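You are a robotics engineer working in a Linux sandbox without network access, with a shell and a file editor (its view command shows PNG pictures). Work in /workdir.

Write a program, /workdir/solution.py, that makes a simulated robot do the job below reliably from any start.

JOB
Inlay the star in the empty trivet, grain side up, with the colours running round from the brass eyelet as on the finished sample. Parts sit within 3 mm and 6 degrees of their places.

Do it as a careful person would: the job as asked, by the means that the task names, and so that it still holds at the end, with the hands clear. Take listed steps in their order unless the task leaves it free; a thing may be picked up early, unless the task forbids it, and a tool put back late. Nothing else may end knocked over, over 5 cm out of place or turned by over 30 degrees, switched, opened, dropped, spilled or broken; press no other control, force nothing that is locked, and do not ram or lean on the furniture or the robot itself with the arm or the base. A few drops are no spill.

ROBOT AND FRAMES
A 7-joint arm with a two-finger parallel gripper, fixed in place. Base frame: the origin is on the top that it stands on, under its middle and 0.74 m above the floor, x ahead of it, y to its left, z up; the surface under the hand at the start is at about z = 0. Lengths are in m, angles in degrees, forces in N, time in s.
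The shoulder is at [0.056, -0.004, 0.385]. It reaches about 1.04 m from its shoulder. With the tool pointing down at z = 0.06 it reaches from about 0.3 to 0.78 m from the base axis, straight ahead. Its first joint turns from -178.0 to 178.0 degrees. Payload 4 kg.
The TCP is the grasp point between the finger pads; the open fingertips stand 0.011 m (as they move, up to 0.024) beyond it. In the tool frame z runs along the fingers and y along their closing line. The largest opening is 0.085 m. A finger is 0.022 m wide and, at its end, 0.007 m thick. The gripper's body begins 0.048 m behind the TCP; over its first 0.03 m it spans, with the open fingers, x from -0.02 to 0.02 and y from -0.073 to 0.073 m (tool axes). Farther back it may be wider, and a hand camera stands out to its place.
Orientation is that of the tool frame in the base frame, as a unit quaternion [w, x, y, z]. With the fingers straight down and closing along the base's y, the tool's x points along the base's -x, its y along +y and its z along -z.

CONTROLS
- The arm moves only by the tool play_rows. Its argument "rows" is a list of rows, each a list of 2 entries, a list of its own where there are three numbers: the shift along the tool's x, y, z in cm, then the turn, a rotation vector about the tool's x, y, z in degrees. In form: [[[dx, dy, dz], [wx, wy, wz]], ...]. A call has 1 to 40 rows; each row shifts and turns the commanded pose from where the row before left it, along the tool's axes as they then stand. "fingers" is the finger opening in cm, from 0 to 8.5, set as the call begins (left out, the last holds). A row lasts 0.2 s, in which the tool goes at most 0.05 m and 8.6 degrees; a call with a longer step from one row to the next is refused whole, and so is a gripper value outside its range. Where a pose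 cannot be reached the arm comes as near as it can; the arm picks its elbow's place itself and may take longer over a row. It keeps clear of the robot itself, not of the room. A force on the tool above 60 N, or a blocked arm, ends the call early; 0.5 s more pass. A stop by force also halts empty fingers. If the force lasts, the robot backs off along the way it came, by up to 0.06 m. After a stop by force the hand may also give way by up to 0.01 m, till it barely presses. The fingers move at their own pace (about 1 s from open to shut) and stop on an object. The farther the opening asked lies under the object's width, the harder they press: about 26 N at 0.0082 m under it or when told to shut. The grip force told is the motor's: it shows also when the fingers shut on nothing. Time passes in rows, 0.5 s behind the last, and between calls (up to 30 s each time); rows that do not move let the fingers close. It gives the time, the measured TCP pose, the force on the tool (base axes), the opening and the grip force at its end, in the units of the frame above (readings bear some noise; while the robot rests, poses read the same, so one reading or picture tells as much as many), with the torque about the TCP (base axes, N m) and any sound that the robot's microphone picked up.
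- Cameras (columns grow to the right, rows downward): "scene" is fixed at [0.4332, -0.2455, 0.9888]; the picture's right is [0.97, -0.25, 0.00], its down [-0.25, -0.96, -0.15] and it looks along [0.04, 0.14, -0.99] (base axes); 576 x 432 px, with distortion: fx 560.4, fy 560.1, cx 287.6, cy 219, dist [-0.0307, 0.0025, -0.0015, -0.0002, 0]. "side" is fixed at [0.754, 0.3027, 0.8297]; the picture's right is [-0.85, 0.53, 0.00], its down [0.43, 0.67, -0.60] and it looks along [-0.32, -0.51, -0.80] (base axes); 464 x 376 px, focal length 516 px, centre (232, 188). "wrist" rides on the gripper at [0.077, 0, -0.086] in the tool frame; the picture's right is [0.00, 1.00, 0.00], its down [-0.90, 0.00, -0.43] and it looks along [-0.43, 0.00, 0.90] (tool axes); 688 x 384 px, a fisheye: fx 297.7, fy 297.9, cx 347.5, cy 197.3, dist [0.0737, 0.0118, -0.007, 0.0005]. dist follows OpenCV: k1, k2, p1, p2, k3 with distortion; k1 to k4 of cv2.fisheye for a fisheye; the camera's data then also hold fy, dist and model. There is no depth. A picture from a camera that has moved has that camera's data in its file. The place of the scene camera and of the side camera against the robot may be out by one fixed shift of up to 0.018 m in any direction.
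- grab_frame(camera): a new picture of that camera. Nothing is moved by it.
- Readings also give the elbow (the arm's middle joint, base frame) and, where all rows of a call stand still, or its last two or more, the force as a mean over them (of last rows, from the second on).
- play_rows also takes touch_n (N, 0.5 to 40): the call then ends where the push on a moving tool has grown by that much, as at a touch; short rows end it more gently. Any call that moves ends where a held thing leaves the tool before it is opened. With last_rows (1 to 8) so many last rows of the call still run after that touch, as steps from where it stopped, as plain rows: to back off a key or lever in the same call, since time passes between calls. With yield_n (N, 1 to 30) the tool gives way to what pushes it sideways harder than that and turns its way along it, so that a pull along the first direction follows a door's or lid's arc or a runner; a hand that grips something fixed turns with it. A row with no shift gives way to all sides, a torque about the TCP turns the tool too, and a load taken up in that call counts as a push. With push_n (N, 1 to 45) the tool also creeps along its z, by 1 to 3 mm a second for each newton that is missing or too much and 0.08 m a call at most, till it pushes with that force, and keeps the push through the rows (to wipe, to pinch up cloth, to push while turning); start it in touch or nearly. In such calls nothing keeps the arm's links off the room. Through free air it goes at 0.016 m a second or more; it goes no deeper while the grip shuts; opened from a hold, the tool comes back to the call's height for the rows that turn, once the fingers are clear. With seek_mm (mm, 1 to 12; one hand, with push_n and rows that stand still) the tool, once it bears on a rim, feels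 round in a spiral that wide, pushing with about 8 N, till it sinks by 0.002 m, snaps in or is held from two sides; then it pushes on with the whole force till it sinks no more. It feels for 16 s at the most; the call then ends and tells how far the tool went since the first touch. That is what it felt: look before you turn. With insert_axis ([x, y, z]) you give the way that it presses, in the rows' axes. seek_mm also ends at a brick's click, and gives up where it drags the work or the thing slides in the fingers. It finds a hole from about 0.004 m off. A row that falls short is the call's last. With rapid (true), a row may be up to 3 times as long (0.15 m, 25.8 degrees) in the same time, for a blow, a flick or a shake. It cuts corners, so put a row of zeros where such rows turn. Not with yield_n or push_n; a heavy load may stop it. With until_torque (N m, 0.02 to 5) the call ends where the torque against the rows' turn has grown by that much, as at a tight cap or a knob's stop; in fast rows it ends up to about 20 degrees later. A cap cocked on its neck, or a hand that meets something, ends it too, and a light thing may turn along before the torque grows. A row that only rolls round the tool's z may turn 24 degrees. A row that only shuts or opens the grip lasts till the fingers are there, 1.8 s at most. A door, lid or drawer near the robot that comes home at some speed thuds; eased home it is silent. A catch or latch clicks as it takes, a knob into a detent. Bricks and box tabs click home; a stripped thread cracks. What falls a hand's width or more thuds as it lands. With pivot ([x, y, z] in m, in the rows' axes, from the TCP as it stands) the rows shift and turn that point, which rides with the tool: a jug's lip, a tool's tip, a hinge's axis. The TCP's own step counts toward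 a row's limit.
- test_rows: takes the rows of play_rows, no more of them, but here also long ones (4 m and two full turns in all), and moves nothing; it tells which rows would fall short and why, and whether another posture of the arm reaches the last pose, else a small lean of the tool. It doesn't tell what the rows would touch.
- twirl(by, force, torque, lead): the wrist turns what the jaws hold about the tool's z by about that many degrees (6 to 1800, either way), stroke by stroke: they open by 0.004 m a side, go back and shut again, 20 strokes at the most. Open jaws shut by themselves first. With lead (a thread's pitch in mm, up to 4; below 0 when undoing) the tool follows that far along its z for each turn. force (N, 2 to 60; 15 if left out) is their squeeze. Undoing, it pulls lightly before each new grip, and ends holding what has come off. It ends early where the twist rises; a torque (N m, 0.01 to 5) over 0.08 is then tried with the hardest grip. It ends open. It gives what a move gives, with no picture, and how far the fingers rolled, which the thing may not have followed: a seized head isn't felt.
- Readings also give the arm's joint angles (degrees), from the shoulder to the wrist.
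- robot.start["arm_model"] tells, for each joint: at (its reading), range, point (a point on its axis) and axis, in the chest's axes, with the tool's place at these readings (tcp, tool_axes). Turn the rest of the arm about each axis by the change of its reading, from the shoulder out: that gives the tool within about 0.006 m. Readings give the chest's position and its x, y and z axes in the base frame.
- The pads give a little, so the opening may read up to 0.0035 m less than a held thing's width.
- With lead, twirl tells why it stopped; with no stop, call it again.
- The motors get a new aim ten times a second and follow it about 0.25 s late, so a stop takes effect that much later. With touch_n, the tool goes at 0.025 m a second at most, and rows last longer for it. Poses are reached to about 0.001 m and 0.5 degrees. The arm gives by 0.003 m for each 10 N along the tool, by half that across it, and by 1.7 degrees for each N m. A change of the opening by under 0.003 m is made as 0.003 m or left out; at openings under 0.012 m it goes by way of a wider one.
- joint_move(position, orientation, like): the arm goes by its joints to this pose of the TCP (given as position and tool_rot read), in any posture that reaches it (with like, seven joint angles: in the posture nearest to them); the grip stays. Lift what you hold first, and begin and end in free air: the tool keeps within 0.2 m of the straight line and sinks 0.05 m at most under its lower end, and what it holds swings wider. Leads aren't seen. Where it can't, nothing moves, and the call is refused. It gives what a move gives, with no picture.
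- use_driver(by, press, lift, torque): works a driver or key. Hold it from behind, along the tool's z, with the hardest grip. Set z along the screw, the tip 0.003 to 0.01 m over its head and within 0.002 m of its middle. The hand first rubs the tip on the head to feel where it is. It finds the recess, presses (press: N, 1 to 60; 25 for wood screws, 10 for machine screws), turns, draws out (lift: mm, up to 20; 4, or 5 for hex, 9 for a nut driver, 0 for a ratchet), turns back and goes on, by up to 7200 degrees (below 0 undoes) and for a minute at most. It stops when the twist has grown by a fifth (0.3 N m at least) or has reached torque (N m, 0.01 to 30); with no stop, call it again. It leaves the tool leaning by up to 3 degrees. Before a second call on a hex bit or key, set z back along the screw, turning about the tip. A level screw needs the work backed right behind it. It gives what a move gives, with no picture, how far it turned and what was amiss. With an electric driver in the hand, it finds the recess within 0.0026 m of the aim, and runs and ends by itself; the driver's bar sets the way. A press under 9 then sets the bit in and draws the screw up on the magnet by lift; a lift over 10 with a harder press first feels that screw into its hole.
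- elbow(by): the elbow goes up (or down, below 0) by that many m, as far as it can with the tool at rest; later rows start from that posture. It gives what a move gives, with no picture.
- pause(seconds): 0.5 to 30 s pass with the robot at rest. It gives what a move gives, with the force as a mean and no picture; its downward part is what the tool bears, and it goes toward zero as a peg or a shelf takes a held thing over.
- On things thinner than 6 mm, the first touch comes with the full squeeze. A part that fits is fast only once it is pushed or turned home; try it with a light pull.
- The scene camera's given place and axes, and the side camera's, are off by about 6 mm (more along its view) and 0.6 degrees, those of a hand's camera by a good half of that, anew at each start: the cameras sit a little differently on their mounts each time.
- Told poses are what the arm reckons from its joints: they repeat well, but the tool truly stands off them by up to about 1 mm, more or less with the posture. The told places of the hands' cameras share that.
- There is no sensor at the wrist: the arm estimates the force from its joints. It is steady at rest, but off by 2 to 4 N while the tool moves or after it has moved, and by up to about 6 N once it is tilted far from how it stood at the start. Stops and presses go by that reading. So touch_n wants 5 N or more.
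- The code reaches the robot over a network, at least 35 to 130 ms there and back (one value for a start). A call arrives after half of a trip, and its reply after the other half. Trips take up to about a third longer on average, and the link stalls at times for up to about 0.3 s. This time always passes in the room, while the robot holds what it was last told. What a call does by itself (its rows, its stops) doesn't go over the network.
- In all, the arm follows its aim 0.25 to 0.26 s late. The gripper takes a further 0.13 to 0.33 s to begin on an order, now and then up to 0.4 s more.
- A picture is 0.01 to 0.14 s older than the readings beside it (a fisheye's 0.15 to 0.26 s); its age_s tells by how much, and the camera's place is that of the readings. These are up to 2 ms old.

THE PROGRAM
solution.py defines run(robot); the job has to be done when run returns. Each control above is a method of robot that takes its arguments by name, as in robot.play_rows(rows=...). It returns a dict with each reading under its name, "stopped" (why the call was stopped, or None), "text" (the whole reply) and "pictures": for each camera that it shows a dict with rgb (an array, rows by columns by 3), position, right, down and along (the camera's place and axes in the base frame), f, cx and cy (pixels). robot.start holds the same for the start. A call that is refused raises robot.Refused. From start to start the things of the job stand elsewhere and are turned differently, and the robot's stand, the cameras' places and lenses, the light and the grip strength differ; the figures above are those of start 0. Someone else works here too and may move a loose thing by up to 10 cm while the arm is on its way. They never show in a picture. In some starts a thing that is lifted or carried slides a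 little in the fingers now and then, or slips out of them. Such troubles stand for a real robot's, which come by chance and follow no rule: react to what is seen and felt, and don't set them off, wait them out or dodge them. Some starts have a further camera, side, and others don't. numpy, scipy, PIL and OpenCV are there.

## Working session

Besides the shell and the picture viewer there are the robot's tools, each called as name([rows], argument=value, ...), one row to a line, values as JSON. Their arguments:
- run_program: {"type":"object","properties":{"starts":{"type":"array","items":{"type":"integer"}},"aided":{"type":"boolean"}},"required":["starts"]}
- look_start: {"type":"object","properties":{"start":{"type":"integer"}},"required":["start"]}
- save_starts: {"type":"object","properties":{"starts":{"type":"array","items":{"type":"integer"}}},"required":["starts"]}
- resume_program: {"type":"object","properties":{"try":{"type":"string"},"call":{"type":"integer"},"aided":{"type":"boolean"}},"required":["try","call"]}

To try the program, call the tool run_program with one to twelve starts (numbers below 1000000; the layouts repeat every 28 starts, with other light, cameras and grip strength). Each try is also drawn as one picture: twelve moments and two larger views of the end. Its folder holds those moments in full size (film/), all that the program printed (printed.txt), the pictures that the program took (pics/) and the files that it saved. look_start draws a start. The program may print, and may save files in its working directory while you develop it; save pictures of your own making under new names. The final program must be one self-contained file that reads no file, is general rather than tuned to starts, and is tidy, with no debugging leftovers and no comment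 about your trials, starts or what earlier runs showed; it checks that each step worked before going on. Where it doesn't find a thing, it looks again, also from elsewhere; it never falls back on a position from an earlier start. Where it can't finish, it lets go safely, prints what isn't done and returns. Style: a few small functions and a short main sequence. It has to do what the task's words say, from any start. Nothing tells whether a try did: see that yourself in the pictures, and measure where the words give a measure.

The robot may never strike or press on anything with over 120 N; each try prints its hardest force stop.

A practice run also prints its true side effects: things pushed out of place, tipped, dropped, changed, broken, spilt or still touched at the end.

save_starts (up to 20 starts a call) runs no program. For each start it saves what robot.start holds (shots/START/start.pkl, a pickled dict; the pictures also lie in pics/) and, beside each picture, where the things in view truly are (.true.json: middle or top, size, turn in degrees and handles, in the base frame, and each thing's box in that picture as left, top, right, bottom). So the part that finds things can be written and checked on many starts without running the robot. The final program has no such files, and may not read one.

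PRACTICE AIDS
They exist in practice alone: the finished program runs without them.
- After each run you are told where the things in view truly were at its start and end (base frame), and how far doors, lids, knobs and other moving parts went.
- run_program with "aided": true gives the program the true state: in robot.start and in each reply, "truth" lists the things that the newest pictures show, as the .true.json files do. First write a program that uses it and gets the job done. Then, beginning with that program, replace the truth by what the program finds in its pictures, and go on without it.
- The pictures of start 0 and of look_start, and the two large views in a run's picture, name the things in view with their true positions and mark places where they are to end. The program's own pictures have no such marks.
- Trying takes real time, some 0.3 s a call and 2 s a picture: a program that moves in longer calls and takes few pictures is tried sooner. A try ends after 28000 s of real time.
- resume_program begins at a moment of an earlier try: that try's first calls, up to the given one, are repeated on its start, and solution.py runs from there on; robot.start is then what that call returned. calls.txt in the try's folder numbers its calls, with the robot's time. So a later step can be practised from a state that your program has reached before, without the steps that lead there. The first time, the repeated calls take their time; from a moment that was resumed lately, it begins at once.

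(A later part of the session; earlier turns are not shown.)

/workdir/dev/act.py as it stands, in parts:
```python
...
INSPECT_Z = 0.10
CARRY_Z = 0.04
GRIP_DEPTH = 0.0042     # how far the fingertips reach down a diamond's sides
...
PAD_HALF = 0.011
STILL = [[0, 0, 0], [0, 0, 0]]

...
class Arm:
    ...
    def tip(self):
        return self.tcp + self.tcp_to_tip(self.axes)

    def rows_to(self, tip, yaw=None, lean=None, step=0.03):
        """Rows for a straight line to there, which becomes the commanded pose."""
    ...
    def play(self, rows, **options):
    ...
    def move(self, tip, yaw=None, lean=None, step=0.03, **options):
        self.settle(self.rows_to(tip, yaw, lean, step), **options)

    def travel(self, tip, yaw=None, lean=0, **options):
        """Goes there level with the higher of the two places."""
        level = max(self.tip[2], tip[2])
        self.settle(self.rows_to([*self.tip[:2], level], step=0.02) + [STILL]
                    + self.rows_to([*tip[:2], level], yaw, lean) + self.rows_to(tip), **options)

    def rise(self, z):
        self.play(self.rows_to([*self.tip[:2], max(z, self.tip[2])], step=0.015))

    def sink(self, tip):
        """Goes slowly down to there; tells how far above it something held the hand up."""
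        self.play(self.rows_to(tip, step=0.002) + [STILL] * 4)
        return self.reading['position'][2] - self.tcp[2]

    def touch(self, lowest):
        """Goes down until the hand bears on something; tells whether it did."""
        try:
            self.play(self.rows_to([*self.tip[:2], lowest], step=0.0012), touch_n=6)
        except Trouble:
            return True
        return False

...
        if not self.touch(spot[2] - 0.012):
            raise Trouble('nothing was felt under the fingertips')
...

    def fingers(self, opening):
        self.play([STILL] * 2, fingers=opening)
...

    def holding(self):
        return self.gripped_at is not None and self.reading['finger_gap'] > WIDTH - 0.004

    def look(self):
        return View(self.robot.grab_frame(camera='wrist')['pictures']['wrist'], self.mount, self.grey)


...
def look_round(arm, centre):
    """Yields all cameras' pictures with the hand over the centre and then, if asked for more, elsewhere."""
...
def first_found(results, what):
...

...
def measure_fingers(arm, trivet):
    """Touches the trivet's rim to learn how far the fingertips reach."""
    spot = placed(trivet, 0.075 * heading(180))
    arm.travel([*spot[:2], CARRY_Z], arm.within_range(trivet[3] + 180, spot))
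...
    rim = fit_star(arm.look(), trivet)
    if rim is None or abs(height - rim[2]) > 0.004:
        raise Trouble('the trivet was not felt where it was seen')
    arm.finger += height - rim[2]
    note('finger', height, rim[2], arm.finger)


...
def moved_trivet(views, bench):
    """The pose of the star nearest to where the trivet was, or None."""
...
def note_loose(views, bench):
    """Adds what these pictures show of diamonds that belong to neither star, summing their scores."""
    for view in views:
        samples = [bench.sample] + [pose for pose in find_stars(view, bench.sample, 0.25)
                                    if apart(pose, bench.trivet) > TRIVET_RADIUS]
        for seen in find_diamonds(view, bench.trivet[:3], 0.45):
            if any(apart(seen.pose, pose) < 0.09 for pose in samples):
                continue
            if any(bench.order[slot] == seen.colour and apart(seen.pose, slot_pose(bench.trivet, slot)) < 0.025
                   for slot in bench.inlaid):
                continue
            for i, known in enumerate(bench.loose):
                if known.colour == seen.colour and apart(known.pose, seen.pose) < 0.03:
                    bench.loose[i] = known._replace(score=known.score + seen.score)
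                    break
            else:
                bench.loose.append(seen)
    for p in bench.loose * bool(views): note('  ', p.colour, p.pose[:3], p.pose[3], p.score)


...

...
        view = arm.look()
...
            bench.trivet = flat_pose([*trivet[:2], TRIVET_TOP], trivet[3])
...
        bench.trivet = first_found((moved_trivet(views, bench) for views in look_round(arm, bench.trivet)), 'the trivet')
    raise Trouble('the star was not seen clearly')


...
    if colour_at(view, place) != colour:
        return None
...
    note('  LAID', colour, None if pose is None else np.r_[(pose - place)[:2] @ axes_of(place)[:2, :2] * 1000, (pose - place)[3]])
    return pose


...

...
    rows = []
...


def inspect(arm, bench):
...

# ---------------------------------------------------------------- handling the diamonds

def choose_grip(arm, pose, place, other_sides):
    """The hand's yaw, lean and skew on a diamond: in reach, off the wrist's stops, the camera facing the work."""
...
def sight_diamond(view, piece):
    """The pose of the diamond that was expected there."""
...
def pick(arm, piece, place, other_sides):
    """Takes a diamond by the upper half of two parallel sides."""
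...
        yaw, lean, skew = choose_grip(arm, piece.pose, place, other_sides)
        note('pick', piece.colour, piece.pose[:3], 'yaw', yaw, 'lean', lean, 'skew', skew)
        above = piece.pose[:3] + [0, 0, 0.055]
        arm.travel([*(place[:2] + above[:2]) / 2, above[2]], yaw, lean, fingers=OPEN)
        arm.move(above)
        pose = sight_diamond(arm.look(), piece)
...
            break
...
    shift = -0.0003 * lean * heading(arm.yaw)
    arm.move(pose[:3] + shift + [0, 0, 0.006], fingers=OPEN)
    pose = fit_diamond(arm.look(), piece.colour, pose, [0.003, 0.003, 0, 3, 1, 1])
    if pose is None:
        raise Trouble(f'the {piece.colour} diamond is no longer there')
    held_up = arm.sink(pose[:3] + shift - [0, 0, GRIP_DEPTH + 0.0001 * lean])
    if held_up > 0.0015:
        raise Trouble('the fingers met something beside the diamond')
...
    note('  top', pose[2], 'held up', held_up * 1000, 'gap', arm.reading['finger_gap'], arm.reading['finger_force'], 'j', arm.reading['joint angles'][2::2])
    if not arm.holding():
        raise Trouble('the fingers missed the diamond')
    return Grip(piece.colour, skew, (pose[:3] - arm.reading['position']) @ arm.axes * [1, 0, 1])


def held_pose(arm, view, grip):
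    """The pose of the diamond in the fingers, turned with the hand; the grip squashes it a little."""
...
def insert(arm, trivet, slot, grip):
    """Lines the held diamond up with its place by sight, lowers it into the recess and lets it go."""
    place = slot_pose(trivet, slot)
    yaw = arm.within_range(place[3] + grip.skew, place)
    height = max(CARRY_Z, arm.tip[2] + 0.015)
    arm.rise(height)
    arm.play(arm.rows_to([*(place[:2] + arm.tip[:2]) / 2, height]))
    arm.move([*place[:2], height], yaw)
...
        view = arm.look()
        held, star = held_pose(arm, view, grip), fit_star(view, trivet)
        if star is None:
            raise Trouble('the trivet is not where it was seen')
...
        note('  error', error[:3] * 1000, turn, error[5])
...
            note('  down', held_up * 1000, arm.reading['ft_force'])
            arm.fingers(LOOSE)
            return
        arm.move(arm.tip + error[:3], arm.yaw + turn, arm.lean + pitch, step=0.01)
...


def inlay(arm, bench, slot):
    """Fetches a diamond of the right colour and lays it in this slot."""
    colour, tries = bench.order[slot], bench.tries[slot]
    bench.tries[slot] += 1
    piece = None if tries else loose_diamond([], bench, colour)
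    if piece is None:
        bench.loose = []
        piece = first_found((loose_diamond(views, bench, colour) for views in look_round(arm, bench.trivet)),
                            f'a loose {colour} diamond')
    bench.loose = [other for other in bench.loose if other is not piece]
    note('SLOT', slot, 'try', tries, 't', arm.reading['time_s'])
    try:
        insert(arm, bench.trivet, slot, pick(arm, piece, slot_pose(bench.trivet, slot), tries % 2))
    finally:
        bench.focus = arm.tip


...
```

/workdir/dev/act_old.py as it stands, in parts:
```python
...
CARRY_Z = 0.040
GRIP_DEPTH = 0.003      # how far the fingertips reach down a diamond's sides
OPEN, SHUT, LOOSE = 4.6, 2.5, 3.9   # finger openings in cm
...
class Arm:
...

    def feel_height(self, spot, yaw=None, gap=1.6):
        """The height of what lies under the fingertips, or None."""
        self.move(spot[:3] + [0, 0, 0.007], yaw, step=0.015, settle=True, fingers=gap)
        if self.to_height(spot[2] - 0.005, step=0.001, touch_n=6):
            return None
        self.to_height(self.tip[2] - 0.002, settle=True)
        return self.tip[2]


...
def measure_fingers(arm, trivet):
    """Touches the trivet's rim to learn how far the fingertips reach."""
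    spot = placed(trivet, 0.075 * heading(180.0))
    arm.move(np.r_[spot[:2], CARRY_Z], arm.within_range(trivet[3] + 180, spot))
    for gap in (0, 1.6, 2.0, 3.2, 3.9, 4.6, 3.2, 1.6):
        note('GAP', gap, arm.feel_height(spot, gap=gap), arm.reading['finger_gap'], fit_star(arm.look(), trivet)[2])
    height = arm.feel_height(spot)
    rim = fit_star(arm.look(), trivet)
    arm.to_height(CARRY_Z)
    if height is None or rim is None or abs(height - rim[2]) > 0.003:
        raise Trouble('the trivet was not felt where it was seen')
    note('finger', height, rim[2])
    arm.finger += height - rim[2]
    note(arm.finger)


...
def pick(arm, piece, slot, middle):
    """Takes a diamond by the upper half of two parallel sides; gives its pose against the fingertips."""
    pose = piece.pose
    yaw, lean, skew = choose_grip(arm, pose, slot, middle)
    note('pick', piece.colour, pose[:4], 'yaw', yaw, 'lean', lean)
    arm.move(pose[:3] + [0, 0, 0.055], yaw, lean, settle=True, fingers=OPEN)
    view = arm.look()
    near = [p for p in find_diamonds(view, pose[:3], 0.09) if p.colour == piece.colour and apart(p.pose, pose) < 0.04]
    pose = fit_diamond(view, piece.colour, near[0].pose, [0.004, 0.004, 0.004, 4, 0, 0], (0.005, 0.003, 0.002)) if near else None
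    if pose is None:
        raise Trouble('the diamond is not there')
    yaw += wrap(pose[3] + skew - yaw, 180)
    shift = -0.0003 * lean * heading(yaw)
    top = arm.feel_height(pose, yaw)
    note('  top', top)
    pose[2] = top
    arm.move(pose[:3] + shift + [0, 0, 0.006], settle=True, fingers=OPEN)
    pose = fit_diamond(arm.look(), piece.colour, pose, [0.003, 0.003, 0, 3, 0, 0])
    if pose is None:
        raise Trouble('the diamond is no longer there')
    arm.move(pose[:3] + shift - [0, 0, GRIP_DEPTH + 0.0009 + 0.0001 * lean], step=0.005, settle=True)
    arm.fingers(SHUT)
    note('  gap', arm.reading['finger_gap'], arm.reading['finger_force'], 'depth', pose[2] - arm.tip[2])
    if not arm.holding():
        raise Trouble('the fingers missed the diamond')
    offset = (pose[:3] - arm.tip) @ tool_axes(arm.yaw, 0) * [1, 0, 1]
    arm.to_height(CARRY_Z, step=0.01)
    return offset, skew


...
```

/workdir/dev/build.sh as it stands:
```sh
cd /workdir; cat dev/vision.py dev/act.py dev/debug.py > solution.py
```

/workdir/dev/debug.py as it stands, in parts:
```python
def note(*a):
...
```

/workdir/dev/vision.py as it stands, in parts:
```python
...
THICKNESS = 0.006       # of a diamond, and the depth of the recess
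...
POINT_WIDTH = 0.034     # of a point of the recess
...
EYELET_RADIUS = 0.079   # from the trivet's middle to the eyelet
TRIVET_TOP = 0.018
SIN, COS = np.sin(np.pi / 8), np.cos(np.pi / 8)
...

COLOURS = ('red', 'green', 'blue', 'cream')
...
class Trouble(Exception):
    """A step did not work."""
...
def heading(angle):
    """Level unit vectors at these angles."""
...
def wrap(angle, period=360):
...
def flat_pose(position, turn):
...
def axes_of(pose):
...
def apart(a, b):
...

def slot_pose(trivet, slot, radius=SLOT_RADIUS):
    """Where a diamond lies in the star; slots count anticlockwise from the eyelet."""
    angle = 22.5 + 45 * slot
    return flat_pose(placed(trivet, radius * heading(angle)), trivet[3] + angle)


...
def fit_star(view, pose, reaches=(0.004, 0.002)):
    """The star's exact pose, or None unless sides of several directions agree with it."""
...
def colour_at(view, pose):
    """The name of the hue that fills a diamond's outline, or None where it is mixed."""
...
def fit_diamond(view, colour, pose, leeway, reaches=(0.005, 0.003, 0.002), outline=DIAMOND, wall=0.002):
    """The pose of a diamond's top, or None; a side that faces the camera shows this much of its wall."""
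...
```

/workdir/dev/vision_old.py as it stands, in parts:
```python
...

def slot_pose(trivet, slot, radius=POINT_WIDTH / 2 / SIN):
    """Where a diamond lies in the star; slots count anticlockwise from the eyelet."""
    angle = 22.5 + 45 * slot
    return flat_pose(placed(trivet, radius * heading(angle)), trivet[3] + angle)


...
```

```bash
cd /workdir/dev && python3 - <<'E'
s=open('act.py').read()
def rep(a,b):
    global s
    assert s.count(a)==1,(s.count(a),a)
    s=s.replace(a,b)
def between(a,b,new):
    global s
    i=s.index(a); j=s.index(b,i); s=s[:i]+new+s[j:]
rep("GRIP_DEPTH = 0.003      #","GRIP_DEPTH = 0.0042     #")
rep("""WIDE, OPEN, LOOSE, SHUT, NARROW = 8.5, 4.6, 3.9, 2.5, 1.6   # finger openings in cm
NARROW_EXTRA = 0.0009   # NARROW fingers reach this much farther than those on a diamond
""","""WIDE, OPEN, LOOSE, GRIP, SHUT = 8.5, 4.6, 3.9, 2.5, 0   # finger openings in cm
SHUT_EXTRA = 0.0007     # shut fingers reach this much farther than those on a diamond
""")
between("    def feel_height","    def holding",'''    def press_on(self, spot, yaw=None):
        """Sets the shut fingers lightly on what lies at this spot and gives its height."""
        self.move(spot[:3] + [0, 0, 0.01], yaw, step=0.015, fingers=SHUT)
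        if not self.touch(spot[2] - 0.012):
            raise Trouble('nothing was felt under the fingertips')
        held_up = self.sink(self.tip - [0, 0, 0.0022])
        return self.tip[2] + held_up - SHUT_EXTRA

    def fingers(self, opening):
        self.play([STILL] * 2, fingers=opening)
        self.gripped_at = (self.tip, self.yaw, self.lean) if opening == GRIP else None

''')
rep("""    height = arm.feel_height(spot)
    arm.move(arm.tip)
""","""    height = arm.press_on(spot)
    arm.move([*spot[:2], height + 0.006])
""")
rep("""    fixed = [slot_pose(bench.trivet, slot) for slot in bench.inlaid]
""","")
rep("bench.trivet[:3], 0.48)","bench.trivet[:3], 0.45)")
between("def in_place","# ---------------------------------------------------------------- handling",'''def view_of_star(arm, bench):
    """A picture from just over the trivet and the trivet's pose in it; a moved trivet is looked for."""
    for _ in range(2):
        arm.travel([*(bench.trivet[:3] + 0.025 * heading(arm.yaw))[:2], INSPECT_Z], fingers=WIDE)
        view = arm.look()
        trivet = fit_star(view, bench.trivet)
        if trivet is not None:
            bench.trivet = flat_pose([*trivet[:2], TRIVET_TOP], trivet[3])
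            return view, trivet
        bench.trivet = first_found((moved_trivet(views, bench) for views in look_round(arm, bench.trivet)), 'the trivet')
    raise Trouble('the star was not seen clearly')


def laid_pose(view, place, colour):
    """The pose of the diamond of this colour that lies about in that place of the star, or None."""
    if colour_at(view, place) != colour:
        return None
    pose = fit_diamond(view, colour, place, [0.003, 0.003, 0, 3, 0, 0], (0.006, 0.003, 0.002), wall=0)
    note('  LAID', colour, None if pose is None else np.r_[(pose - place)[:2] @ axes_of(place)[:2, :2] * 1000, (pose - place)[3]])
    return pose


def seat(arm, pose, place):
    """Slides a diamond into its point under the fingertips, in a small circle if it stands proud.

    Tells whether it lay flush with the rim."""
    height = arm.press_on(pose)
    flush = height < place[2] + 0.0015
    note('  FLUSH' if flush else '  PROUD', (height - place[2]) * 1000)
    rows = []
    for turn in [0] if flush else range(180, 541, 45):
        rows += arm.rows_to([*(place[:3] + 0.003 * heading(place[3] + turn))[:2], arm.tip[2]], step=0.0015)
    arm.play(rows + [STILL])
    arm.rise(height + 0.01)
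    return flush


def inspect(arm, bench):
    """Seats the diamonds that lie about in their places; inlaid are those felt flush and then seen in place."""
    for last in (False, False, False, False, True):
        view, trivet = view_of_star(arm, bench)
        unseated = []
        for slot, colour in enumerate(bench.order):
            place = slot_pose(trivet, slot)
            pose = laid_pose(view, place, colour)
            if pose is None or apart(pose, place) > 0.0022 or abs(pose[3] - place[3]) > 4:
                bench.inlaid.discard(slot)
            if pose is not None and slot not in bench.inlaid:
                unseated.append((slot, pose, place))
        if last or not unseated:
            return
        slot, pose, place = unseated[0]
        if seat(arm, pose, place):
            bench.inlaid.add(slot)


''')
between("    yaw, lean, skew = choose_grip(arm, piece.pose","    shift = -0.0003",'''    for _ in range(2):
        yaw, lean, skew = choose_grip(arm, piece.pose, place, other_sides)
        note('pick', piece.colour, piece.pose[:3], 'yaw', yaw, 'lean', lean, 'skew', skew)
        above = piece.pose[:3] + [0, 0, 0.055]
        arm.travel([*(place[:2] + above[:2]) / 2, above[2]], yaw, lean, fingers=OPEN)
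        arm.move(above)
        pose = sight_diamond(arm.look(), piece)
        turn = wrap(pose[3] + skew - yaw, 180)
        if abs(turn) < 20:
            break
        piece = piece._replace(pose=pose)
    pose[2] = arm.press_on(pose, yaw + turn)
    arm.rise(pose[2] + 0.006)
''')
rep("arm.fingers(SHUT)","arm.fingers(GRIP)")
between("    for _ in range(8):\n        view = arm.look()","def inlay",'''    for _ in range(6):
        view = arm.look()
        held, star = held_pose(arm, view, grip), fit_star(view, trivet)
        if star is None:
            raise Trouble('the trivet is not where it was seen')
        error = slot_pose(star, slot, ROOMIEST_RADIUS) + [0, 0, THICKNESS + 0.003, grip.skew, 0, 0] - held
        turn, pitch = wrap(error[3]), error[5] * (abs(error[5]) > 3.5)
        note('  error', error[:3] * 1000, turn, error[5])
        if np.linalg.norm(error[:2]) < 0.0007 and abs(error[2]) < 0.002 and abs(turn) < 0.7 and not pitch:
            held_up = arm.sink([*arm.tip[:2] + error[:2], star[2] + 0.0004])
            note('  down', held_up * 1000, arm.reading['ft_force'])
            arm.fingers(LOOSE)
            return
        arm.move(arm.tip + error[:3], arm.yaw + turn, arm.lean + pitch, step=0.01)
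    raise Trouble('the diamond could not be lined up with its place')


''')
rep("PAD_HALF = 0.011\n","PAD_HALF = 0.011\n")
open('act.py','w').write(s)
v=open('vision.py').read()
v=v.replace("TRIVET_TOP = 0.018\nSAMPLE_TOP = 0.010\nSIN, COS = np.sin(np.pi / 8), np.cos(np.pi / 8)\n","TRIVET_TOP = 0.018\nSIN, COS = np.sin(np.pi / 8), np.cos(np.pi / 8)\nSLOT_RADIUS = POINT_WIDTH / 2 / SIN     # from the trivet's middle to a diamond's\nROOMIEST_RADIUS = SLOT_RADIUS - 0.0008  # as far from the walls as from neighbours seated against theirs\n").replace("radius=POINT_WIDTH / 2 / SIN","radius=SLOT_RADIUS")
open('vision.py','w').write(v)
E
sh build.sh && python3 -c "import sys; sys.path.insert(0,'/workdir'); import solution" && cat > summ.py <<'E'
import sys,glob,re,numpy as np
lo=int(sys.argv[1]); hi=int(sys.argv[2]) if len(sys.argv)>2 else 999
for d in sorted(glob.glob('/workdir/runs/*_start*')):
    n=int(d.split('/')[-1].split('_')[0])
    if not lo<=n<=hi: continue
    L=open(d+'/printed.txt').read().splitlines()
    g=lambda k:[l for l in L if l.strip().startswith(k)]
    print('==',d.split('/')[-1],L[-2:] if L else '', 'lean',[l.split('lean ')[1].split()[0] for l in g('pick') if 'lean 0' not in l],'finger',g('finger')[-1].split()[-1] if g('finger') else '')
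    print('   down',[round(float(l.split()[1]),1) for l in g('down')],'flush',[round(float(l.split()[1]),1) for l in g('FLUSH')],'looks',len(g('error')))
    slot=''
    for l in L:
        if l.startswith('SLOT'): slot=l
        if l.startswith('Trouble') or 'PROUD' in l or 'Error' in l or l.endswith('None'): print('   ',slot,'|',l[:110])
E
```

```text
(no output)
```

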